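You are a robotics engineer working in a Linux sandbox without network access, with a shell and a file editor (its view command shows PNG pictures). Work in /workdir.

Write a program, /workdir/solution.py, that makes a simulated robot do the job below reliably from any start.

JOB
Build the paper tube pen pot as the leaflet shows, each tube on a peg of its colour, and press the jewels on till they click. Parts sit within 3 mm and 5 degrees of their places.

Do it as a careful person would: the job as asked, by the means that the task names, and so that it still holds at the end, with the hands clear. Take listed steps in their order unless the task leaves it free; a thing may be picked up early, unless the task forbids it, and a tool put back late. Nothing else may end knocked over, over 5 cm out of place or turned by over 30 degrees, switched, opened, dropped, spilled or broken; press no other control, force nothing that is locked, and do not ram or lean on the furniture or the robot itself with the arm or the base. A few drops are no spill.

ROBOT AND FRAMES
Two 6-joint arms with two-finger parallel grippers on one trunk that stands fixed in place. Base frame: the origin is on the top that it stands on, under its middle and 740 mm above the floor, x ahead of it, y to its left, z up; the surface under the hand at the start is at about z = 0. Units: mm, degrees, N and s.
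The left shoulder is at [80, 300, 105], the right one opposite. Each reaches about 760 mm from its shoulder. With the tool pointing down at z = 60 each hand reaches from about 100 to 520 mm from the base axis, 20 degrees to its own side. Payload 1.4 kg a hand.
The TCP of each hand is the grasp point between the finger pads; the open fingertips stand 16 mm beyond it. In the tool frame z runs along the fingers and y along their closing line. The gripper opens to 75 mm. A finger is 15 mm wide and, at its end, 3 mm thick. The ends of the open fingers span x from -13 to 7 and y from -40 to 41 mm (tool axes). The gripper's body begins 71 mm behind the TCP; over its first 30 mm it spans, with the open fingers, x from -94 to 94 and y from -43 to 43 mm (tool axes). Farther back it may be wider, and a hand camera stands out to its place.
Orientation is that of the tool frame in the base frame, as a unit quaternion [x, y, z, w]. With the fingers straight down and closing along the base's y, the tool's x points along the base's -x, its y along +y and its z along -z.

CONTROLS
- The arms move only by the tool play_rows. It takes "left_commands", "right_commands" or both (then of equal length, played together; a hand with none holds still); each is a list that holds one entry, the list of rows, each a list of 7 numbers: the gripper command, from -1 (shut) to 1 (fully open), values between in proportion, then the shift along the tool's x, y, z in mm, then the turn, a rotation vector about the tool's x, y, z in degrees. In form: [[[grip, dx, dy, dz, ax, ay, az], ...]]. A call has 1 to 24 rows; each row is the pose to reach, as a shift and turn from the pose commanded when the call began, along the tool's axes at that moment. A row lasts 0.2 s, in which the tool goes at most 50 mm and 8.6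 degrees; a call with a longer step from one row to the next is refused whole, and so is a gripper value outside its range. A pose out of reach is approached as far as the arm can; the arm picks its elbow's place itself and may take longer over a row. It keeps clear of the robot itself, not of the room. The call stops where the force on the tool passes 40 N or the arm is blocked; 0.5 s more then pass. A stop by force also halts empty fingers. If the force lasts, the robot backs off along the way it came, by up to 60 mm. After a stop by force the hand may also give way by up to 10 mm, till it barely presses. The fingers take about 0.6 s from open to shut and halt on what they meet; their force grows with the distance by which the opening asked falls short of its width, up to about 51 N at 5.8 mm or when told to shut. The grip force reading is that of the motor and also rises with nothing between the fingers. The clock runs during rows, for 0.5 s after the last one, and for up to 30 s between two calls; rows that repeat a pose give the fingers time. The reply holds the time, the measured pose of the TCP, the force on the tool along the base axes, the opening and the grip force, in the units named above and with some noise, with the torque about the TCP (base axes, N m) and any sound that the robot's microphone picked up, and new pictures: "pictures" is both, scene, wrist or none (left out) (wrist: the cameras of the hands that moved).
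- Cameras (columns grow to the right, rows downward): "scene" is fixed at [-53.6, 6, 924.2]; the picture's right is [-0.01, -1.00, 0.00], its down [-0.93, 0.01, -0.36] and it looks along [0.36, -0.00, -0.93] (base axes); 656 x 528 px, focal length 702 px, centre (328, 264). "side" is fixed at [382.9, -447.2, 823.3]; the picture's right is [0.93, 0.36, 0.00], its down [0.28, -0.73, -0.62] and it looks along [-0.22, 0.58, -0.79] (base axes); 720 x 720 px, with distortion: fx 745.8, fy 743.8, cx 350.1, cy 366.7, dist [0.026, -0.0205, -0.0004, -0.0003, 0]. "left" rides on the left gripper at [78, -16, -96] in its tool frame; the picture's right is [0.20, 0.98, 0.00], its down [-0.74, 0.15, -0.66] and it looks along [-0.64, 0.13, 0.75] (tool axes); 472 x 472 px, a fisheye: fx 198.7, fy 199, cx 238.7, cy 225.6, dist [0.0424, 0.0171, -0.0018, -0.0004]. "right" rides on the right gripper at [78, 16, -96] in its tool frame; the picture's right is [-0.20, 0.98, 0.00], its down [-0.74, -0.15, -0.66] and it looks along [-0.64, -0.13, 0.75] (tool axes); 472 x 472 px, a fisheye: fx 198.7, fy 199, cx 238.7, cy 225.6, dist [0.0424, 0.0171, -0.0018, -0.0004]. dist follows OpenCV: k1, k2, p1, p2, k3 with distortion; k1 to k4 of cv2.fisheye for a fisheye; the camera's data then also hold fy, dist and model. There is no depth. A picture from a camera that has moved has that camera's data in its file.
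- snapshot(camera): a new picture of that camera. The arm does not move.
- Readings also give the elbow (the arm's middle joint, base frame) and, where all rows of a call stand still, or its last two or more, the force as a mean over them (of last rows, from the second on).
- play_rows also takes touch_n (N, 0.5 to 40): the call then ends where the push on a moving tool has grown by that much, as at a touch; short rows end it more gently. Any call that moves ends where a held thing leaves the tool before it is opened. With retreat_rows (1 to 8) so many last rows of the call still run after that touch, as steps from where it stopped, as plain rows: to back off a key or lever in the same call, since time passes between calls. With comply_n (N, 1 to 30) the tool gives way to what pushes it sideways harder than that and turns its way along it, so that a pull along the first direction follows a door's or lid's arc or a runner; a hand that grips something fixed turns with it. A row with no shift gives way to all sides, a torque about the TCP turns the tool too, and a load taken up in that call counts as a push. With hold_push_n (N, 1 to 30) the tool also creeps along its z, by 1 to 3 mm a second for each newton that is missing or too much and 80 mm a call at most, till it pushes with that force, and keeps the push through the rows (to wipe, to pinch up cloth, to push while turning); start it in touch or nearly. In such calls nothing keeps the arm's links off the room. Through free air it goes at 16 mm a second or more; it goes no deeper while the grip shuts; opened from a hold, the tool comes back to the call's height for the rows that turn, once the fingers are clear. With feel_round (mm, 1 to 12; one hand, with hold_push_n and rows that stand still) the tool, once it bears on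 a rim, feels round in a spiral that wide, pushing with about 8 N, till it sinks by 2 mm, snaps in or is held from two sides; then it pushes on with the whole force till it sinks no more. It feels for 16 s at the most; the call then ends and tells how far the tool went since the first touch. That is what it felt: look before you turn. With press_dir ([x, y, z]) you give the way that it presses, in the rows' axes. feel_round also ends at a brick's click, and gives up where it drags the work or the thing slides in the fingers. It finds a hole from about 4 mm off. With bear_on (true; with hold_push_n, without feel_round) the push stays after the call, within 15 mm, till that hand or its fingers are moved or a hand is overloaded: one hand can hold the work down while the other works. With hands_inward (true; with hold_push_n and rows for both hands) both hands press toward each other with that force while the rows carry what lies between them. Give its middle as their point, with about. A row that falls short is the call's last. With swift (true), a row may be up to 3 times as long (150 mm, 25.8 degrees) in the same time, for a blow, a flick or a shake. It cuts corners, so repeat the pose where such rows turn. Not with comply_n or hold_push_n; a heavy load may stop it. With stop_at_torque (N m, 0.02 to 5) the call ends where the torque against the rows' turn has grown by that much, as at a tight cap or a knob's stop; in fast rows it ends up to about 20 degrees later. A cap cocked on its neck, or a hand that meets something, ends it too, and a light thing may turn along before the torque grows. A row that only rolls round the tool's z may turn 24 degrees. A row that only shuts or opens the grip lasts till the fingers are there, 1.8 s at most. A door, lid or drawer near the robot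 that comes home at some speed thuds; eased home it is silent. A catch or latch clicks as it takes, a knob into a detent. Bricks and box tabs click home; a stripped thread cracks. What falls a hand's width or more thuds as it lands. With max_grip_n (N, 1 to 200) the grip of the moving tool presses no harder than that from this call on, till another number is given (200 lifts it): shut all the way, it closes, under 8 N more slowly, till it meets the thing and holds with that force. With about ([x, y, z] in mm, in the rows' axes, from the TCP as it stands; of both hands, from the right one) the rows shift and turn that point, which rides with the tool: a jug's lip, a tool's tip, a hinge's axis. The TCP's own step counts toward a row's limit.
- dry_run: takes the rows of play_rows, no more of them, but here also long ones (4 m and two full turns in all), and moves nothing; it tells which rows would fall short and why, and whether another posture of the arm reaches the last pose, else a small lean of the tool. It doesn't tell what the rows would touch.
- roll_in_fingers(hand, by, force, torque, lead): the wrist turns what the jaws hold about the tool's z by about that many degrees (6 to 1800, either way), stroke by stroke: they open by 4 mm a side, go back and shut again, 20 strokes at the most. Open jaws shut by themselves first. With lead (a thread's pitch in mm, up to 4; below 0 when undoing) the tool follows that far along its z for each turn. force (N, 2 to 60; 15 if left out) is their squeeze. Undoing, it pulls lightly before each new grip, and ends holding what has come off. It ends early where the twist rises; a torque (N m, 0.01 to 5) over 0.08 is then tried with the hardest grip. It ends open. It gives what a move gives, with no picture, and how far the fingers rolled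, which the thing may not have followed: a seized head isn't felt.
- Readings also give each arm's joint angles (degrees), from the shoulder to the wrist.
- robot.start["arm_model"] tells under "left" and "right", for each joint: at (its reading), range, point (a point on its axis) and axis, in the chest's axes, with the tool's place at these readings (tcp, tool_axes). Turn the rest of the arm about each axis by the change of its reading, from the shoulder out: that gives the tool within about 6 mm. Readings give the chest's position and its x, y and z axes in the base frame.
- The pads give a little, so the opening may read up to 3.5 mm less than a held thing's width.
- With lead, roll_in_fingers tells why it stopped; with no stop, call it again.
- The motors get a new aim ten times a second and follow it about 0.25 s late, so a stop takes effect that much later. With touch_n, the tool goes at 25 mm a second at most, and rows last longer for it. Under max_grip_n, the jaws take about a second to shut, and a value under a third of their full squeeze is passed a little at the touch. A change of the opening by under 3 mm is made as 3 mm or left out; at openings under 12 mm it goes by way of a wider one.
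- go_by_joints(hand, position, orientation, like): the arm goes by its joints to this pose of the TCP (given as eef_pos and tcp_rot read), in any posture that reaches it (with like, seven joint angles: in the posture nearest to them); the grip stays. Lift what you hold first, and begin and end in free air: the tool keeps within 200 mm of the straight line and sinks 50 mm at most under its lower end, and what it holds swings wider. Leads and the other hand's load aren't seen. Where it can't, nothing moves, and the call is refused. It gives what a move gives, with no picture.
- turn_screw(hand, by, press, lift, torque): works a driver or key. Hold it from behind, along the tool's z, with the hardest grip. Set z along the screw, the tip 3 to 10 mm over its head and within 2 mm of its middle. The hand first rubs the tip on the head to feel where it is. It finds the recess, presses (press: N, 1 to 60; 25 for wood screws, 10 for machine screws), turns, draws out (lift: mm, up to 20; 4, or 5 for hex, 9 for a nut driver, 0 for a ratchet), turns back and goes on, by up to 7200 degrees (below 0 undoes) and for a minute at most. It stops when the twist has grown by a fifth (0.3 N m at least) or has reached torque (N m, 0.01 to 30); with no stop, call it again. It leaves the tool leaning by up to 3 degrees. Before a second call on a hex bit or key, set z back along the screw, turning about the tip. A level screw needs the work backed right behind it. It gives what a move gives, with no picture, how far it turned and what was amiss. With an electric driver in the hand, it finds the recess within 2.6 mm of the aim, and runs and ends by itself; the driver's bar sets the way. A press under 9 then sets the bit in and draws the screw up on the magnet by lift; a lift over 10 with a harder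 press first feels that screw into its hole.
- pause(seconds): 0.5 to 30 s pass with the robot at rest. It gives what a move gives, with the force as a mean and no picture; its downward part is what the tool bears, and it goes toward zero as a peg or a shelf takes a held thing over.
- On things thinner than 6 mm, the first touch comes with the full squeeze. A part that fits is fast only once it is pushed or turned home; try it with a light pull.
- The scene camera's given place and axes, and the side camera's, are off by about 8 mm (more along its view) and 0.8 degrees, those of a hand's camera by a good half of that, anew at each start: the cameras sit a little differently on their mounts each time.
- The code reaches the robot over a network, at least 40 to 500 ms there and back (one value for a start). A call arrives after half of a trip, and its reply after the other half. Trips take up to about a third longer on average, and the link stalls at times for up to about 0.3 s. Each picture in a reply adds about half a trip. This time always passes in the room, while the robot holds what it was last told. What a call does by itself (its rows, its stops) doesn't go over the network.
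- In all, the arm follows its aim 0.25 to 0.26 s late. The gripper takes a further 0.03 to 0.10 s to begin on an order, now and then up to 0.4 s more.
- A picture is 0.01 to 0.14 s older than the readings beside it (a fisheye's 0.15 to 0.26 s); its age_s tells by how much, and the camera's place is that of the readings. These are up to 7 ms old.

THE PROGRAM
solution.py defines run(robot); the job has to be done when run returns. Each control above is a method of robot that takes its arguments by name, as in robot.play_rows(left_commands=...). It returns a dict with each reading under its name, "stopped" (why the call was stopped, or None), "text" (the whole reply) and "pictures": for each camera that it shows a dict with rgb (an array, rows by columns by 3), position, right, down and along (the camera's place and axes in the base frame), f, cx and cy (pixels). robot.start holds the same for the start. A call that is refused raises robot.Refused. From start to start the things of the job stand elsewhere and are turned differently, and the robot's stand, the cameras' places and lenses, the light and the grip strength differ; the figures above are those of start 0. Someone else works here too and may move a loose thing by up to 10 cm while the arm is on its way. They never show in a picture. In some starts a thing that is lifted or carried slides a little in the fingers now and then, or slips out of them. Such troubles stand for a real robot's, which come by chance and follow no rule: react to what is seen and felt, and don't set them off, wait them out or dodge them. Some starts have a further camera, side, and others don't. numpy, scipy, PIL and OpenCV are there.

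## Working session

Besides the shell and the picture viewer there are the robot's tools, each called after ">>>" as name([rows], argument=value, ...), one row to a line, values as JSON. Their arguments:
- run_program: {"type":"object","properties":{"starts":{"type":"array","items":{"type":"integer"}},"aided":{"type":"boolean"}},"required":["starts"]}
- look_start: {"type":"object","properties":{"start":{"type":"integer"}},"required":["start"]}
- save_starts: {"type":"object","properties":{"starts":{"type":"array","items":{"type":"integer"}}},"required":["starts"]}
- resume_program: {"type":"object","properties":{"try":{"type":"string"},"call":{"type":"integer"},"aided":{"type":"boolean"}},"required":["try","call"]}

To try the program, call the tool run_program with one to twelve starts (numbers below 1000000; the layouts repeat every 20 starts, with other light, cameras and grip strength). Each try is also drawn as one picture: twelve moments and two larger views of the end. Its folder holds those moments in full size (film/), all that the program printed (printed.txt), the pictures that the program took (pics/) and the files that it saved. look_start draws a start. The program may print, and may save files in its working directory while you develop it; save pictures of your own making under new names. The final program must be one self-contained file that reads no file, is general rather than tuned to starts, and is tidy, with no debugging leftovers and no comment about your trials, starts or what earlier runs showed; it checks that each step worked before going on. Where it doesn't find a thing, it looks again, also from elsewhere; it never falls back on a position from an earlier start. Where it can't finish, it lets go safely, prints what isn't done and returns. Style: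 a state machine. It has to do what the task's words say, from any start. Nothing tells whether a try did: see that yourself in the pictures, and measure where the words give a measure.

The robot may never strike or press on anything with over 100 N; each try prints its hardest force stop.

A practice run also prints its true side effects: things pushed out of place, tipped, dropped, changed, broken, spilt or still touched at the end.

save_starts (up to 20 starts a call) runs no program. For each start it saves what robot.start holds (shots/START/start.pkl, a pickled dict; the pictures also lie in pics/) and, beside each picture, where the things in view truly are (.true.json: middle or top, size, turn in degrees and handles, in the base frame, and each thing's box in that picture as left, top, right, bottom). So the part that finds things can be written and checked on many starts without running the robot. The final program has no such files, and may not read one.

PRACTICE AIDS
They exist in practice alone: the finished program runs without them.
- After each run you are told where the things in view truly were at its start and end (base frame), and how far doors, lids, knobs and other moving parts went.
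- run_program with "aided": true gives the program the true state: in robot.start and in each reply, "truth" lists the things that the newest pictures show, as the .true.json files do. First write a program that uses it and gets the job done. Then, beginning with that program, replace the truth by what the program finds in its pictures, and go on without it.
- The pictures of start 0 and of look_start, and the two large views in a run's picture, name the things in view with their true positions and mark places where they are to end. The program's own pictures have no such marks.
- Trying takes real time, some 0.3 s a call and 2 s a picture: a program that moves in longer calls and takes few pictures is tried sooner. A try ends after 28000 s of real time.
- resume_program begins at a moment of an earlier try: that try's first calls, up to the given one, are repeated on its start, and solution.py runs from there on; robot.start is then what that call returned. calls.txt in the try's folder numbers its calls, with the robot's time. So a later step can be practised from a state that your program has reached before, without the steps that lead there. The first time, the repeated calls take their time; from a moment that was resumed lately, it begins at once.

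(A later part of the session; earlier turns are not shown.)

```bash
cd /workdir && cat p3_parts.py p4_space.py p6_job.py
```

```text
# ---------------------------------------------------------------- parts (own frame: origin under the middle, z up)

def hoop(radius, z, count, facing=None, eye=None):
    """Points and directions along a level circle; facing +1 or -1 keeps the half toward or away from the eye."""
    points = circle(radius, z, count)
    both = np.stack([points, np.cross(UP, points) / radius], 1)
    return both if facing is None else both[facing * points[:, :2] @ unit(eye[:2]) > 0.15 * radius]


def stretch(a, b, count):
    a, b = np.asarray(a, float), np.asarray(b, float)
    return np.stack([a + (np.arange(count)[:, None] + 0.5) / count * (b - a), np.tile(unit(b - a), (count, 1))], 1)


def flanks(radius, low, high, count, eye):
    """The two sides of an upright cylinder's outline."""
    far = length(eye[:2])
    if far < 1.3 * radius:
        return np.zeros((0, 2, 3))
    angles = np.arctan2(eye[1], eye[0]) + np.array([1, -1]) * np.arccos(radius / far)
    feet = radius * np.stack([np.cos(angles), np.sin(angles), 0 * angles], -1)
    return np.vstack([stretch(p + low * UP, p + high * UP, count) for p in feet])


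def with_radius(points, radius):
    return np.c_[points, np.full(len(points), radius)]


def post(a, b, radius, top):
    return [*a[:2], *b[:2], radius, top]


def grips(pitches, spot, depth, heading=0.0):
    """Tool poses at these pitches, the pads centred on spot and their lowest corner depth below it."""
    pitches = np.asarray(pitches, float)
    tip = np.stack([0.5 * depth * (np.tan(np.radians(pitches)) - np.tan(np.radians(41 - pitches))), 0 * pitches,
                    5.5 * np.sin(np.radians(pitches)) - depth], -1)
    axes = tool_axes(0 * pitches, pitches)
    return pose(spot) @ spun(heading) @ pose(tip - axes @ FINGERTIP, axes)


class Part:
    """A piece of the kit, and how it is handled.

    grips: tool poses that hold it; pitch: the best of their pitches, and the departure from it that costs 1;
    turns: angles about its axis that change nothing; width: between the pads; opening, squeeze: of the fingers;
    lift, drop: heights of the straight way up from its stand and down to its place;
    free: which shifts and turns a hand's picture tells where it stands;
    play, slides: how it may stir and how it may slide in the fingers; regrip: whether a slide calls for a new grip;
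    misfits: how it may miss its place.
    """

    ridge, regrip, pitch = False, False, (20.0, 25.0)
    free, play = np.array([1, 1, 0, 0, 0, 0]), np.array([0.7, 0.5, 0.7, 0.6, 1, 0.5])
    slides = nudges(x=span(9, 1.5), z=np.arange(-4.5, 13, 1.5), ry=span(24, 1.5))
    misfits = nudges(z=np.arange(-2, 30.0))

    def __init__(self, place, colour=None):
        self.pose, self.colour, self.placed = place, colour, False

    @property
    def spot(self):
        return self.pose[:3, 3]

    @property
    def tilt(self):
        return np.degrees(np.arccos(np.clip(self.pose[2, 2], -1, 1)))

    def posts(self):
        return [post(p, p, r, p[2] + r) for p, r in zip(apply(self.pose, self.balls[:, :3]), self.balls[:, 3])]


class Base(Part):
    name, ridge, free = "base", True, np.array([1, 1, 0, 0, 0, 1])

    def outline(self, eye):
        corners = circle(PEARLS * 2 ** 0.5, PEARL_Z - MAT_Z, 4, 45)
        return np.vstack([stretch(a, b, 47) for a, b in zip(corners, np.roll(corners, 1, 0))])

    def pegs(self):
        return apply(self.pose, circle(PEG_RING, BASE_Z - MAT_Z, 12, 15))

    def posts(self):
        corners = apply(self.pose, circle(30 * 2 ** 0.5, 0, 4, 45))
        stops = apply(self.pose @ spun(np.arange(0, 360, 90.0)), [[66, -16, 0], [66, 16, 0]])
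        return ([post(a, b, 31, BASE_Z) for a, b in zip(corners, np.roll(corners, 1, 0))]
                + [post(a, b, 8, BASE_Z - 2) for a, b in stops]
                + [post(p, p, 7, PEG_Z) for p in self.pegs()]
                + [post(*apply(self.pose, [[0, -20, 0], [0, 20, 0]]), 7, SLOT_Z)])


class Tube(Part):
    name, width, opening, squeeze, high = "tube", 2 * TUBE_R, 36.0, 12.0, TUBE_LEN
    grips = grips([14, 22, 30, 38, 46, 6], [0, 0, TUBE_LEN - 8], 8.5)
    turns, lift, drop = np.arange(0, 360, 15.0), (0, 20, 55, 102), (20, 45, 100)
    balls = np.vstack([with_radius(grid([0], [0], np.linspace(TUBE_R, TUBE_LEN - TUBE_R, 9)), TUBE_R),
                       with_radius(circle(TUBE_R - 2, 2, 8), 2)])

    def outline(self, eye):
        top = [hoop(TUBE_R, TUBE_LEN, 24), hoop(TUBE_BORE, TUBE_LEN, 20)] if eye[2] > TUBE_LEN else [
            hoop(TUBE_R, TUBE_LEN, 40, 1, eye)]
        foot = [hoop(TUBE_R, 0, 40, 1, eye)] if eye[2] > 0 else [hoop(TUBE_R, 0, 24), hoop(TUBE_BORE, 0, 20)]
        return np.vstack(top + foot + [flanks(TUBE_R, 2, TUBE_LEN - 2, 24, eye)])

    def posts(self):
        a, b = apply(self.pose, [[0, 0, 0], [0, 0, TUBE_LEN]])
        return [post(a, b, TUBE_R, max(a[2], b[2]) + TUBE_R * np.sin(np.radians(self.tilt)))]


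class Rim(Part):
    name, width, opening, squeeze, high = "rim", 26.5, 44.0, 40.0, RIM_HIGH + STUD_HIGH
    grips = np.vstack([spun(a) @ grips([14, 22, 30, 38, 6], [39.5, 0, RIM_HIGH], 14.0, h)
                       for a in (0.0, 30.0, 60.0) for h in (90.0, -90.0)])
    turns, lift, drop = np.arange(0, 360, 90.0), (0, 14, 40, 80, 128), (0, 15, 36)
    free, play = np.array([1, 1, 0.5, 0, 0, 0]), np.array([1, 0.5, 1, 3, 3, 3])
    slides = nudges(x=span(6, 2), z=span(6, 2), rx=span(20, 2.5), ry=span(15, 3))
    misfits = nudges(x=span(6, 2), y=span(6, 2), z=np.arange(0, 9, 2), rx=span(4, 4), ry=span(4, 4))
    balls = np.vstack([with_radius(circle(RIM_R - 3, RIM_HIGH - 4, 36), 6), with_radius(circle(29, 3, 24), 3)])

    def outline(self, eye):
        return np.vstack([hoop(RIM_R, RIM_HIGH, 72), hoop(RIM_HOLE, RIM_HIGH, 60)])

    def studs(self):
        return apply(self.pose, circle(STUD_RING, RIM_HIGH, 4, 45))

    def posts(self):
        ring = apply(self.pose, circle(40, RIM_HIGH, 16))
        return [post(a, b, 12.5, max(a[2], b[2])) for a, b in zip(ring, np.roll(ring, 1, 0))]


class Divider(Part):
    name, width, opening, squeeze, high = "divider", CARD_THICK, 22.0, 40.0, CARD_LEN
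    grips = grips([22, 30, 38, 46, 54, 14], [0, 0, CARD_LEN - 9], 9.0, 90.0)
    turns, lift, drop = np.array([0, 180.0]), (0, 25, 55), (0, 30, 70, 110)
    regrip, free = True, np.array([1, 0, 0, 0, 0, 1])
    misfits = nudges(y=span(6, 1.5), z=np.arange(-1, 33.0), rx=span(3, 1.5))
    balls = with_radius(grid([0], np.linspace(-22, 22, 6), np.linspace(3, CARD_LEN - 3, 12)), 3)

    def outline(self, eye):
        front, y, top = np.sign(eye[0]) * CARD_THICK / 2, CARD_HALF, CARD_LEN
        sides = [stretch([x, s * y, 4], [x, s * y, top - 4], 30)
                 for s in (1, -1) for x in [-front if s * eye[1] > y else front]]
        return np.vstack(sides + [stretch([x, 4 - y, z], [x, y - 4, z], 16) for x, z in ((-front, top), (front, 0))])

    def posts(self):
        if self.tilt > 20:
            return super().posts()
        ends = apply(self.pose, grid([0], [-CARD_HALF + 1, CARD_HALF - 1], [CARD_LEN]))
        return [post(*ends, 2, ends[:, 2].max())]


class Jewel(Part):
    name, width, opening, squeeze, high = "jewel", 2 * JEWEL_R, 32.0, 45.0, JEWEL_HIGH
    grips = grips([14, 22, 30, 38, 6], [0, 0, 7], 5.0)
    turns, lift, drop = np.arange(0, 360, 15.0), (0, 14, 40, 80, 130), (0, 14, 30)
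    regrip, pitch, misfits = True, (13.0, 9.0), nudges(z=span(2, 1))
    balls = np.vstack([[0, 0, 8, 8.5], with_radius(circle(JEWEL_R - 3, 3, 8), 3)])

    def outline(self, eye):
        return np.vstack([hoop(JEWEL_R, 0, 36, 1, eye), flanks(JEWEL_R, 0, JEWEL_COLLAR, 4, eye),
                          hoop(JEWEL_R - 0.7, JEWEL_COLLAR, 30, 1, eye), hoop(JEWEL_TABLE, JEWEL_HIGH, 20, -1, eye)])

    def posts(self):
        middle = apply(self.pose, [0, 0, 8])
        return [post(middle, middle, JEWEL_R + 0.5, middle[2] + 8)]


# ---------------------------------------------------------------- free space

def finger_at(z):
    return np.interp(z, FINGER[:, 0], FINGER[:, 1]), np.interp(z, FINGER[:, 0], FINGER[:, 2])


def hand_balls(opening, camera):
    """The hand as balls (x, y, z, radius) in the tool's frame: finely, and in a few big ones."""
    fine = []
    for z in (16, 11, 6, 1, -4, -10, -16, -23, -30, -38, -46, -54):
        back, thick = finger_at(z)
        xs = np.linspace(back, FINGER_FRONT, int((FINGER_FRONT - back) / (5.0 if z > -12 else 9.0)) + 2)
        faces = [s * (opening / 2 + t) for s in (1, -1) for t in (0, thick)]
        fine.append(grid(xs, faces, [z], [np.clip(-z / 12, 0, 3)]))
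    wide = max(43.0, opening / 2 + 28) - 9
    fine.append(grid(np.linspace(-85, -1, 7), np.linspace(-wide, wide, 7), [-65], [14]))
    big = np.array([[-43, 0, -100, 42], [-43, 0, -135, 40], [*camera + [5, 0, -3], 25]]
                   + [[*k * camera + (1 - k) * np.array([-12, 0, -125]), 12] for k in (0.2, 0.4, 0.6, 0.8)])
    coarse = [grid([-78, -8], [-wide + 5, 0, wide - 5], [-62], [22]), grid([-6], [-opening / 2, opening / 2], [0], [18])]
    return np.vstack(fine + [big]), np.vstack(coarse + [big])


def link_balls(links):
    """An arm as balls, from its links' points: foot and upper arm (8), then forearm and wrist."""
    foot, shoulder, elbow, end, wrist, knuckle = np.moveaxis(links, -2, 0)
    balls = [(foot, 46)] + [(shoulder + k * (elbow - shoulder), r)
                            for k, r in zip(np.linspace(0, 1, 7), (46, 40, 38, 38, 38, 46, 52))]
    balls += [(elbow + k * (end - elbow), 48) for k in np.linspace(0.2, 1, 5)] + [(wrist, 45), (knuckle, 42)]
    return np.stack([np.concatenate([p, np.full(p.shape[:-1] + (1,), r)], -1) for p, r in balls], -2)


def carried(tools, balls):
    places = apply(tools, balls[:, :3])
    return np.concatenate([places, np.broadcast_to(balls[:, 3:], places.shape[:-1] + (1,))], -1)


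def between(a, b):
    """The least gap between two sets of balls, for each of a stack of them."""
    a, b = a[..., :, None, :], b[..., None, :, :]
    return (length(a[..., :3] - b[..., :3]) - a[..., 3] - b[..., 3]).min((-1, -2))


def post_gaps(points, posts):
    """The distance to the nearest post. A post stands on a stretch: (u, v, u, v, radius, top)."""
    points = points.astype(np.float32)
    out = np.full(points.shape[:-1], 99.0, np.float32)
    for u0, v0, u1, v1, radius, top in np.float32(posts):
        near = ((points[..., 2] < top + 70) & (np.abs(points[..., 0] - (u0 + u1) / 2) < abs(u1 - u0) / 2 + radius + 70)
                & (np.abs(points[..., 1] - (v0 + v1) / 2) < abs(v1 - v0) / 2 + radius + 70))
        u, v, z = (points[near] - np.float32([u0, v0, top])).T
        k = np.clip((u * (u1 - u0) + v * (v1 - v0)) / ((u1 - u0) ** 2 + (v1 - v0) ** 2 + 1e-6), 0, 1)
        aside = np.hypot(u - k * (u1 - u0), v - k * (v1 - v0)) - radius
        out[near] = np.minimum(out[near], np.hypot(np.maximum(aside, 0), np.maximum(z, 0))
                               + np.minimum(np.maximum(aside, z), 0))
    return out


class Space:
    """What one arm has to keep clear of, with what it holds."""

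    def __init__(self, arm, other, posts, opening, load=None):
        self.arm, self.posts = arm, posts
        self.fine, self.coarse = hand_balls(opening, arm.mount[:3, 3])
        self.load = np.zeros((0, 4)) if load is None else load
        self.trunk = inverse(arm.mat)[:2, 3]
        self.sideways = max(ELBOW_ROOM, abs(arm.foot[1]) + 95)
        self.other = np.vstack([link_balls(other.posture(other.tool[None])[2][0]),
                                carried(other.tool, hand_balls(other.opening, other.mount[:3, 3])[1])])

    def clearance(self, tools):
        """The least gap in mm for each tool pose, less a margin to the robot itself; and the joints' room."""
        room, _, links = self.arm.posture(tools)
        out = np.full(len(tools), -99.0)
        fit = room > -15
        if fit.any():
            tools, links = tools[fit], link_balls(links[fit])
            hand = carried(tools, np.vstack([self.coarse, self.load[::3]]))
            balls = np.concatenate([carried(tools, np.vstack([self.fine, self.load])), links[:, 4:]], 1)
            slope = np.radians(LEAFLET_SLOPE)
            leaflet = (LEAFLET_U - balls[..., 0]) * np.sin(slope) + balls[..., 2] * np.cos(slope)
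            things = np.minimum.reduce([post_gaps(balls[..., :3], self.posts), leaflet, WALL_U - balls[..., 0],
                                        balls[..., 2] - MAT_Z + 3, self.sideways - np.abs(balls[..., 1])])
            whole = np.concatenate([hand, links[:, 3:]], 1)
            trunk = post_gaps(whole[..., :3], [[*self.trunk, *self.trunk, r, top] for r, top in ((52, 115), (24, 900))])
            body = np.minimum.reduce([between(hand, links[:, :8]), between(whole, self.other) - 12,
                                      (trunk - whole[..., 3]).min(1) - 6])
            out[fit] = np.minimum((things - balls[..., 3]).min(1), body - 6)
        return out, room

    def cost(self, tools, margin):
        """How ill each pose suits the arm and its camera; infinite if it is out of reach or nearer than margin."""
        gaps, room = self.clearance(tools)
        roll = self.arm.posture(tools)[1]
        eyes = tools @ self.arm.mount
        rays = unit(grid(np.linspace(-1.2, 1.2, 7), [-1.6, -1.0, -0.6, -0.3], [1]))
        floor = eyes[:, None, :3, 3] + GridMarks.hits(eyes[:, :3, 3], eyes[:, :3, :3], rays)
        blind = np.maximum(0.4 - on_open_mat(floor, 10).mean(1), 0)
        cost = (np.clip(1 - (gaps - margin) / 10, 0, 1) ** 2 * 3 + np.clip(1 - room / 12, 0, 1) ** 2 * 3
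                + (roll / 90) ** 2 + 8 * blind)
        return np.where((gaps >= margin) & (room > 2.5), cost, np.inf)

    def _polar(self, tool):
        d = tool[:3, 3] - self.arm.foot * [1, 1, 0]
        swing = self.arm.ahead + wrap(np.degrees(np.arctan2(d[1], d[0])) - self.arm.ahead)
        own = Rotation.from_matrix(turn(-swing * UP) @ tool[:3, :3] @ DOWN)
        return np.r_[swing, np.hypot(d[0], d[1]), d[2], own.as_euler("ZYX", degrees=True)]

    def tools_at(self, polar):
        """Tool poses from (swing, reach, height, heading off the swing, minus pitch, lean)."""
        swing = spun(polar[:, 0])
        own = pose(polar[:, [1, 1, 2]] * [1, 0, 1], Rotation.from_euler("ZYX", polar[:, 3:], degrees=True).as_matrix() @ DOWN)
        return shifted(swing @ own, self.arm.foot * [1, 1, 0])

    def _leg(self, a, b, step):
        size = np.abs(b - a) * [np.radians(max(a[1], b[1])), 1, 1, 2.2, 2.2, 2.2]
        count = int(max(length(size[:3]), length(size[3:])) / step) + 1
        return self.tools_at(a + np.arange(1, count + 1)[:, None] / count * (b - a))

    def route(self, goal, margin=8.0):
        """Tool poses that lead clear of everything from where the tool is to goal."""
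        start, end = self._polar(self.arm.tool), self._polar(goal)
        gaps, rooms = self.clearance(np.array([self.arm.tool, goal]))
        if rooms[1] < 0:
            raise Trouble("that place is out of reach")
        tight, cramped = np.minimum(gaps - 1, margin), min(rooms.min() - 0.5, 2)
        ways = [[start, end]]
        for rise, pitch in grid([0, 15, 30, 50, 75, 105], [0, 12, 24]):
            top = max(start[2], end[2]) + rise
            ways.append([start] + [np.r_[c[:2], top, c[3], c[4] - pitch, c[5]] for c in (start, end)] + [end])
        chance = np.random.default_rng(0)
        for spread in np.linspace(0.4, 1.6, 300):
            jolts = chance.normal(size=(3, 6)) * [8, 35, 35, 20, 10, 0] * spread + [0, 0, 25, 0, -8, 0]
            ways.append([start, start + jolts[0] * 0.6, (start + end) / 2 + jolts[1], end + jolts[2] * 0.6, end])
        for way in ways:
            for i, (a, b) in enumerate(zip(way[:-1], way[1:])):
                tools = self._leg(a, b, 9.0)
                need = np.full(len(tools), margin)
                for k, leg in ((0, 0), (1, len(way) - 2)):
                    if i == leg:
                        off = length(tools[:, :3, 3] - (self.arm.tool, goal)[k][:3, 3])
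                        need = np.minimum(need, tight[k] + 0.4 * np.maximum(off - 30, 0))
                gaps, rooms = self.clearance(tools)
                if (gaps < need).any() or rooms.min() < cramped:
                    break
            else:
                legs = [self._leg(a, b, 30.0) for a, b in zip(way[:-1], way[1:]) if np.abs(a - b).max() > 0.1]
                return [t for leg in legs for t in (*leg, leg[-1])]
        raise Trouble("there is no free way")


# ---------------------------------------------------------------- the job

class Cell:
    """The two arms and what is known of the kit."""

    def __init__(self, robot):
        self.robot, self.arms, self.fixed = robot, [], {}
        self.base, self.parts, self.fixtures = None, [], []
        self.chance = np.random.default_rng(0)

    def other(self, arm):
        return self.arms[arm is self.arms[0]]

    def some(self, kind):
        return [part for part in self.parts if isinstance(part, kind)]

    def posts(self, skip=()):
        if self.base is None:
            return [post([u, -200], [u, 200], 60, MAT_Z + CARD_LEN) for u in (-10, 100)]
        return self.fixtures + [p for part in [self.base] + self.parts if part not in skip for p in part.posts()]

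    def space(self, arm, opening=None, skip=(), load=None):
        return Space(arm, self.other(arm), self.posts(skip), arm.opening if opening is None else opening, load)

    def snapshot(self, camera):
        return View(self.robot.snapshot(camera=camera)["pictures"][camera])

    def overview(self):
        """New pictures of those fixed cameras that are near enough to tell the parts."""
        views = []
        for camera, place in self.fixed.items():
            if length(place[:3, 3]) < 1450:
                view = self.snapshot(camera).at(place)
                found = GridMarks(view).best(view.eye[None], view.pose[None, :3, :3], least=0.4)
                views.append(view if found is None else view.at(found[0]))
        return views

    def travel(self, arm, goal, space=None, margin=8.0, **options):
        why = arm.go((space or self.space(arm)).route(goal, margin), slack=15.0, **options)
        if why:
            raise Trouble(f"the {arm.name} arm was stopped on its way: {why}")

    def visit(self, arm, tools, costs, margin, **options):
        """Go to the best of these poses that a free way leads to; returns whether there was one."""
        space = self.space(arm)
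        for k in np.argsort(costs)[:16:3]:
            if np.isfinite(costs[k]):
                try:
                    route = space.route(tools[k], margin)
                except Trouble:
                    continue
                why = arm.go(route, slack=25.0, **options)
                if why:
                    raise Trouble(f"the {arm.name} arm was stopped on its way: {why}")
                return True
        return False

    def peer(self, arm, spot, margin=12.0, shun=(), **options):
        """Take the hand's camera over spot, on another side than in the views to shun; returns whether it got there."""
        picks = grid([0, -40, 40], [0, -40, 40], np.arange(0, 360, 20), [12, 22, 34])
        tools = pose(np.c_[picks[:, :2] + spot[:2], np.full(len(picks), 200)], tool_axes(picks[:, 2], picks[:, 3]))
        costs = self.space(arm).cost(tools, margin + 5) + length(picks[:, :2]) / 40 + picks[:, 3] / 30
        for view in shun:
            costs += 8 * np.exp(-(length((tools @ arm.mount)[:, :2, 3] - view.eye[:2]) / 90) ** 2)
        return self.visit(arm, tools, costs, margin, **options)

    def park(self, arm):
        """Take the arm as far from the work as it can go."""
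        space = self.space(arm)
        picks = grid(arm.ahead + arm.side * np.arange(-120, 46, 15), [210, 250, 290], [215, 260], [0], [-20, -32], [0])
        tools = space.tools_at(picks)
        costs = space.cost(tools, 15.0) / 10 - length(tools[:, :2, 3] - [30, 0]) / 50 + picks[:, 1] / 60
        if not (costs[length(tools[:, :3, 3] - arm.tool[:3, 3]) < 30] < costs.min() + 0.3).any():
            self.visit(arm, tools, costs, 12.0, look=False)

    def look_over(self, arm, vary=0.0):
        """Look over the arm's half of the mat; returns the pictures."""
        spots = np.array([[140, 140], [0, 170], [20, 30], [150, 20]]) * [1, arm.side] + self.chance.uniform(-vary, vary, (4, 2))
        return [arm.picture() for spot in spots if self.peer(arm, spot, 20.0, opening=75)]

    def calibrate(self, arm, vary):
        views = self.look_over(arm, vary)
        if not views or not arm.calibrate(views):
            raise Trouble(f"the {arm.name} camera doesn't see its fingers")
        for view in views:
            arm.see(view)
        return [arm.see(view) for view in views]
```

```bash
cd /workdir && cat p5_see.py
```

```text
# ---------------------------------------------------------------- finding the parts

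def redness(c):
    return np.clip((c[..., 0] - np.maximum(c[..., 1], 0.85 * c[..., 2]) * 1.45) / (0.25 * c[..., 0] + 8), 0, 1) * np.clip(
        (c[..., 2] + 4) / (c[..., 1] + 4) * 4 - 2.4, 0, 1)


def goldness(c):
    return np.clip((np.minimum(c[..., 0] * 1.2, c[..., 1]) - c[..., 2] * 1.55) / (0.2 * c[..., 1] + 6), 0, 1)


def purpleness(c):
    return np.clip((np.minimum(c[..., 0], c[..., 2] / 1.25) - c[..., 1] * 1.02) / (0.1 * c[..., 1] + 6), 0, 1)


def colour_name(samples):
    gold, purple = goldness(samples).mean(), purpleness(samples).mean()
    return "black" if max(gold, purple) < 0.25 else "gold" if gold > purple else "purple"


def hidden(view, points, posts=()):
    """Which points lie out of the picture, behind the camera's own hand or behind a post."""
    out = ~view.shows(view.project(points))
    way = points - view.eye
    far = length(way)[:, None]
    if view.tool is not None:
        reach = np.minimum(np.arange(70.0, 175.0, 2.5), far - 1.5)
        x, y, z = np.moveaxis(apply(inverse(view.tool), view.eye + reach[..., None] * (way / far)[:, None]), -1, 0)
        back, thick = finger_at(z)
        across = np.abs(y) - view.opening / 2
        out |= ((z < 17) & (x > back - 1) & (x < FINGER_FRONT + 1)
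                & (((across > 0) & (across < thick + 1.5)) | ((z < -52) & (np.abs(y) < 70)))).any(1)
    if len(posts):
        reach = np.minimum(np.arange(3.0, 200.0, 2.5), far)
        out |= (post_gaps(points[:, None] - reach[..., None] * (way / far)[:, None], posts) < 0.4).any(1)
    return out


def contour(part, place, view, posts):
    """The part's outline that the view shows: own points, and their normals in the picture."""
    lines = part.outline(apply(inverse(place), view.eye))
    lines = lines[~hidden(view, apply(place, lines[:, 0]), posts)]
    here, on = (view.project(apply(place, lines[:, 0] + k * lines[:, 1])) for k in (0, 0.1))
    return lines[:, 0], unit(on - here)[:, ::-1] * [1, -1]


def crispness(part, view, pixels, normals, wide=1.0):
    """How clearly the picture shows an edge (or a light ridge) across these pixels, from 0 to 1."""
    if part.ridge:
        a, b, mid = (sample(view.logs, pixels + s * normals).mean(-1) for s in (2.5, -2.5, 0))
        return np.clip((mid - np.maximum(a, b)) / 0.6, 0, 1)
    a, b, c, d = (sample(view.logs, pixels + s * wide * n) for n in (normals, normals[:, ::-1] * [1, -1]) for s in (1, -1))
    return np.clip((length(a - b) - 0.7 * length(c - d)) / 0.3, 0, 1)


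def rate(part, view, posts=()):
    """How well the part's outline, within a pixel or two, lies on the picture."""
    return fit(part, [view], np.array([0.7, 0.7, 0.7, 0, 0, 0]), posts=posts)[1]


def fit(part, views, spread, pivot=None, search=None, posts=()):
    """Lay the part's outline on the pictures; returns its pose and how well it lies, from 0 to 1.

    It may shift and turn by about spread (mm, degrees) along the axes of pivot; search lists such nudges to begin from.
    """
    pivot = part.pose if pivot is None else pivot
    own = inverse(pivot) @ part.pose

    def placed(x):
        return pivot @ nudged(np.eye(4), x) @ own

    x = np.zeros(6)
    if search is not None:
        rating, count = 0.0, 0
        for view in views:
            points, normals = contour(part, part.pose, view, posts)
            if len(points):
                rating += crispness(part, view, view.project(apply(placed(search), points)), normals, 1.3).sum(1)
                count += len(points)
        x = search[np.argmax(rating / max(count, 1) - 0.03 * length(search / (np.abs(search).max(0) + 1e-6)))]
    first, spread = x, np.maximum(spread, 1e-3)
    steps = np.arange(-4, 4.1, 0.5)
    for width in (2.0, 1.5, 1.0, 0.8, 0.8):
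        info, pull, shown = np.diag(spread ** -2.0), (first - x) / spread ** 2, []
        tries = placed(x + np.vstack([np.zeros(6), np.eye(6) * 0.01]))
        for view in views:
            points, normals = contour(part, tries[0], view, posts)
            if not len(points):
                continue
            pixels = view.project(apply(tries, points))
            slopes = ((pixels[1:] - pixels[0]) * normals).sum(-1).T / 0.01
            profile = sample(view.smooth, pixels[0][:, None] + steps[:, None] * normals[:, None])
            if part.ridge:
                signal = np.maximum(profile.mean(-1) - np.median(profile.mean(-1), 1)[:, None], 0)[:, 1:-1]
            else:
                signal = length(profile[:, 2:] - profile[:, :-2])
            peaks = (signal[:, 1:-1] >= signal[:, 2:]) & (signal[:, 1:-1] > signal[:, :-2])
            merit = peaks * np.sqrt(signal[:, 1:-1]) * np.exp(-(steps[2:-2] / width) ** 2 / 4)
            k, rows = merit.argmax(1) + 1, np.arange(len(points))
            before, peak, after = (signal[rows, k + i] for i in (-1, 0, 1))
            miss = steps[k + 1] + 0.25 * (after - before) / np.maximum(2 * peak - before - after, 1e-3)
            strength = np.clip(peak / (0.15 * profile.mean((1, 2)) + 6) - 0.25, 0, 1) * (merit.max(1) > 0)
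            weight = strength / (1 + (miss / (0.7 * width)) ** 2) ** 2 * (1.0 if view.sure else 0.1)
            info, pull = info + slopes.T * weight @ slopes, pull + slopes.T @ (weight * miss)
            shown.append(crispness(part, view, pixels[0], normals))
        if not shown:
            return part.pose, 0.0
        x = x + np.linalg.solve(info, pull)
    shown = np.concatenate(shown)
    return placed(x), shown.sum() / max(len(shown), 20)


class Hold:
    """How a part sits in the fingers, and how crisp each point of its outline looked there."""

    USUAL = np.array([4, 4, 5, 10, 10, 10.0])

    def __init__(self, part, view, posts):
        self.part, self.pose = part, inverse(view.tool) @ part.pose
        self.points, self.normals = contour(part, part.pose, view, ())
        points = apply(part.pose, self.points)
        self.crisp = np.where(hidden(view, points, posts), 0.7, crispness(part, view, view.project(points), self.normals, 1.3))

    def slide(self, view, posts):
        """The part's pose that explains the picture best, and by how much it beats the known one."""
        part, pads = self.part, view.tool @ PADS
        places = pads @ nudged(np.eye(4), part.slides) @ inverse(PADS) @ self.pose
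        seen = ~hidden(view, apply(view.tool @ self.pose, self.points), posts)
        pixels, normals, crisp = view.project(apply(places, self.points[seen])), self.normals[seen], self.crisp[seen]
        telling = np.minimum((pixels * normals).sum(-1).std(0), 3)
        size = length(part.slides / self.USUAL)
        rating = np.minimum(crispness(part, view, pixels, normals, 1.3), crisp) @ telling / max(telling @ crisp, 30) - size / 20
        return places[rating.argmax()], rating.max() - rating[size < 0.45].max()


class Level:
    """Pictures laid on a level plane over the mat, a mm to the pixel."""

    CORNER = np.array([MAT_U[0] - 20, MAT_V[0] - 20])
    SIZE = (int(LEAFLET_U - CORNER[0]), int(-2 * CORNER[1]))

    def __init__(self, views, z):
        self.z = z
        points = grid(*(c + np.arange(0, n + 3, 4) for c, n in zip(self.CORNER, self.SIZE)), [z])
        shape = (len(np.arange(0, self.SIZE[0] + 3, 4)), -1)
        fine = np.stack(np.meshgrid(*(np.arange(n) / 4 for n in self.SIZE), indexing="ij")[::-1], -1)
        self.images, self.weights = [], []
        for view in views:
            pixels = sample(np.float32(view.project(points).reshape(*shape, 2)), fine)
            steep = (view.eye[2] - z) / length(points - view.eye)
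            sharp = np.clip(view.focal[0] * steep / length(points - view.eye) - 0.3, 0, 1)
            self.images.append(sample(view.smooth, pixels))
            self.weights.append(sample(np.float32(sharp.reshape(shape)), fine) * view.shows(pixels)
                                * (sample(view.hand_mask(), pixels) == 0))

    @staticmethod
    def round(image, radius, count):
        """The image shifted to each of count points on a circle."""
        return np.array([cv2.warpAffine(image, np.float32([[1, 0, -v], [0, 1, -u]]), image.shape[1::-1],
                                        borderMode=cv2.BORDER_REPLICATE) for u, v, _ in circle(radius, 0, count)])

    def peaks(self, ratings, least, apart, weights=None):
        """The places where the pictures' mean rating peaks, the best first."""
        weights = np.array(self.weights if weights is None else weights)
        rating = np.float32((np.array(ratings) * weights).sum(0) / (weights.sum(0) + 0.1))
        found = []
        while rating.max() > least and len(found) < 30:
            at = np.unravel_index(rating.argmax(), rating.shape)
            found.append((np.r_[self.CORNER + at, self.z], rating.max()))
            cv2.circle(rating, (int(at[1]), int(at[0])), apart, 0, -1)
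        return found


def spot_tubes(views, top=MAT_Z + TUBE_LEN):
    """Where upright tubes may be: light rings round dark bores."""
    level, ratings = Level(views, top), []
    for image in level.images:
        light = np.log(image.max(2) + 8)
        rise = level.round(light, (TUBE_R + TUBE_BORE) / 2, 16) - level.round(light, TUBE_BORE - 2.5, 16)
        ratings.append(np.maximum(np.sort(np.clip(rise / 0.4, -1, 1), 0)[1:10].mean(0), 0))
    return level.peaks(ratings, 0.2, 16)


def spot_rims(views, top=MAT_Z + RIM_HIGH):
    """Where the rim may be: an even ring that stands out from what lies in and round it."""
    level, ratings, weights = Level(views, top), [], []
    for image, weight in zip(level.images, level.weights):
        logs, seen = np.log(cv2.GaussianBlur(image, (0, 0), 1) + 12), level.round(weight, 40, 16)
        edges = [length(level.round(logs, r + 2, 16) - level.round(logs, r - 2, 16)) for r in (RIM_HOLE, RIM_R + 2.5)]
        plate = level.round(np.float32(~is_mat_blue(image)), 34, 16) * level.round(np.float32(~is_mat_blue(image)), 47, 16)
        ratings.append((np.clip(np.minimum(*edges) / 0.3, 0, 1) * plate * seen).sum(0) / (seen.sum(0) + 1e-3))
        weights.append(seen.mean(0) * ((seen > 0).mean(0) > 0.5))
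    return level.peaks(ratings, 0.45, 40, weights)


def spot_jewels(views, foot=MAT_Z):
    """Where jewels may be: small red spots with no red round them."""
    level, ratings = Level(views, foot + 12), []
    for image in level.images:
        red = cv2.GaussianBlur(np.float32(redness(image)), (0, 0), 3)
        ratings.append(red - np.sort(level.round(red, 17, 12), 0)[-3])
    return level.peaks(ratings, 0.15, 15)


def spot_dividers(views):
    """Where the upright divider may be: gold at every height, also above the tubes."""
    levels = [Level(views, MAT_Z + CARD_LEN - k) for k in (6, 20, 45, 70)]
    gold = np.array([[goldness(image) for image in level.images] for level in levels]).min(0)
    weights = np.array([level.weights for level in levels]).min(0) > 0
    return levels[0].peaks([cv2.GaussianBlur(np.float32(g), (0, 0), 2) for g in gold], 0.3, 30, weights)


def refit(part, views, reach, posts=()):
    """Fit a part that stands on its own, within reach of where it is thought to be; returns how well it lies."""
    shifts = span(reach, max(1.0, reach / 8))
    search = np.unique(nudges(x=shifts, y=shifts, rz=span(4, 2)) * part.free, axis=0)
    part.pose, quality = fit(part, views, 2 * part.free, search=search, posts=posts)
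    return quality


def seen_colour(views, points, normals, posts=()):
    """The colour of a surface, from the pictures that face it."""
    samples = [view.colours(points[~hidden(view, points, posts) & ((unit(view.eye - points) * normals).sum(1) > 0.3)])
               for view in views]
    samples = np.vstack(samples)
    return colour_name(samples) if len(samples) > 5 else None


def tube_colour(tube, views, posts=()):
    sides = circle(1, 0, 16)
    points = np.vstack([circle((TUBE_R + TUBE_BORE) / 2, TUBE_LEN, 16)] + [TUBE_R * sides + z * UP for z in (84, 76)])
    normals = np.vstack([np.tile(UP, (16, 1)), sides, sides])
    return seen_colour(views, apply(tube.pose, points), normals @ tube.pose[:3, :3].T, posts)


def find_base(views):
    """The base with its pegs' colours, its slot along its own y; None if it isn't seen."""
    base = Base(pose([0, 0, MAT_Z]))
    quality = refit(base, views, 6)
    cap = np.vstack([circle(2, 0, 6), circle(4.5, -3, 12)]) + (PEG_Z - BASE_Z) * UP
    normals = unit(np.vstack([np.tile(UP, (6, 1)), circle(1, 0.5, 12)]))
    base.peg_colours = [seen_colour(views, peg + cap, normals) for peg in base.pegs()]
    if base.peg_colours[0] == base.peg_colours[-1] == "gold":
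        base.pose, base.peg_colours = base.pose @ spun(90.0), base.peg_colours[3:] + base.peg_colours[:3]
    return base if quality > 0.08 and all(base.peg_colours.count(c) == 4 for c in COLOURS) else None


def find_tubes(views, posts):
    """The tubes that stand beside the base, the clearest first; posts() tells what may hide them."""
    for spot, _ in spot_tubes(views):
        tube = Tube(pose(spot - TUBE_LEN * UP))
        if np.abs(spot[:2]).max() > BASE_HALF and refit(tube, views, 2, posts()) > 0.66:
            tube.colour = tube_colour(tube, views, posts())
            if tube.colour:
                yield tube


def find_rims(views, posts):
    for spot, _ in spot_rims(views):
        rim = Rim(pose(spot - RIM_HIGH * UP))
        if np.abs(spot[:2]).max() > BASE_HALF + 30 and refit(rim, views, 4, posts()) > 0.55:
            turn_to_studs(rim, views)
            yield rim


def find_dividers(views, posts):
    for spot, _ in spot_dividers(views):
        card = Divider(pose([*spot[:2], MAT_Z]))
        tries = []
        for angle in np.arange(0, 180, 15.0):
            card.pose = pose([*spot[:2], MAT_Z]) @ spun(angle)
            tries.append(fit(card, views, np.array([2, 2, 0, 0, 0, 3]), search=nudges(x=span(12, 2), y=span(26, 2)),
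                             posts=posts()))
        card.pose, quality = max(tries, key=lambda t: t[1])
        if quality > 0.55:
            yield card


def find_jewels(views, posts):
    for spot, _ in spot_jewels(views):
        jewel = Jewel(pose([*spot[:2], MAT_Z]))
        if refit(jewel, views, 4, posts()) > 0.4:
            yield jewel


def turn_to_studs(rim, views, most=45.0, free=(0, 1, 2, 3), posts=()):
    """Turn the rim's pose about its axis so that its free studs lie on those in the pictures, if these show any."""
    angles = span(most, 0.25)
    studs = circle(STUD_RING, RIM_HIGH + 2, 4, 45)[list(free)]
    patch = np.vstack([[0, 0, 0], circle(1.2, 0, 6), circle(2.4, 0, 8)])
    rating, count = np.zeros(len(angles)), np.zeros(len(angles))
    for view in views:
        places = apply(rim.pose @ spun(angles), studs)
        seen = ~hidden(view, places.reshape(-1, 3), posts).reshape(places.shape[:2])
        on, by = (view.colours(places[:, :, None] + k @ rim.pose[:3, :3].T) for k in (patch, circle(7, -2, 8)))
        yellow = [np.log((c[..., 0] + c[..., 1] + 20) / (2 * c[..., 2] + 20)) for c in (on, by)]
        rating += (np.clip(yellow[0].mean(-1) - np.median(yellow[1], -1), -0.2, 1) * seen).sum(1)
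        count += seen.sum(1)
    rating /= np.maximum(count, 1) + 0.5
    near = np.abs(angles - angles[rating.argmax()]) < 6
    weight = np.maximum(rating - 0.5 * rating.max(), 0) * near + 1e-9
    if rating.max() > 0.12:
        rim.pose = rim.pose @ spun(angles @ weight / weight.sum())
    return rating.max()
```

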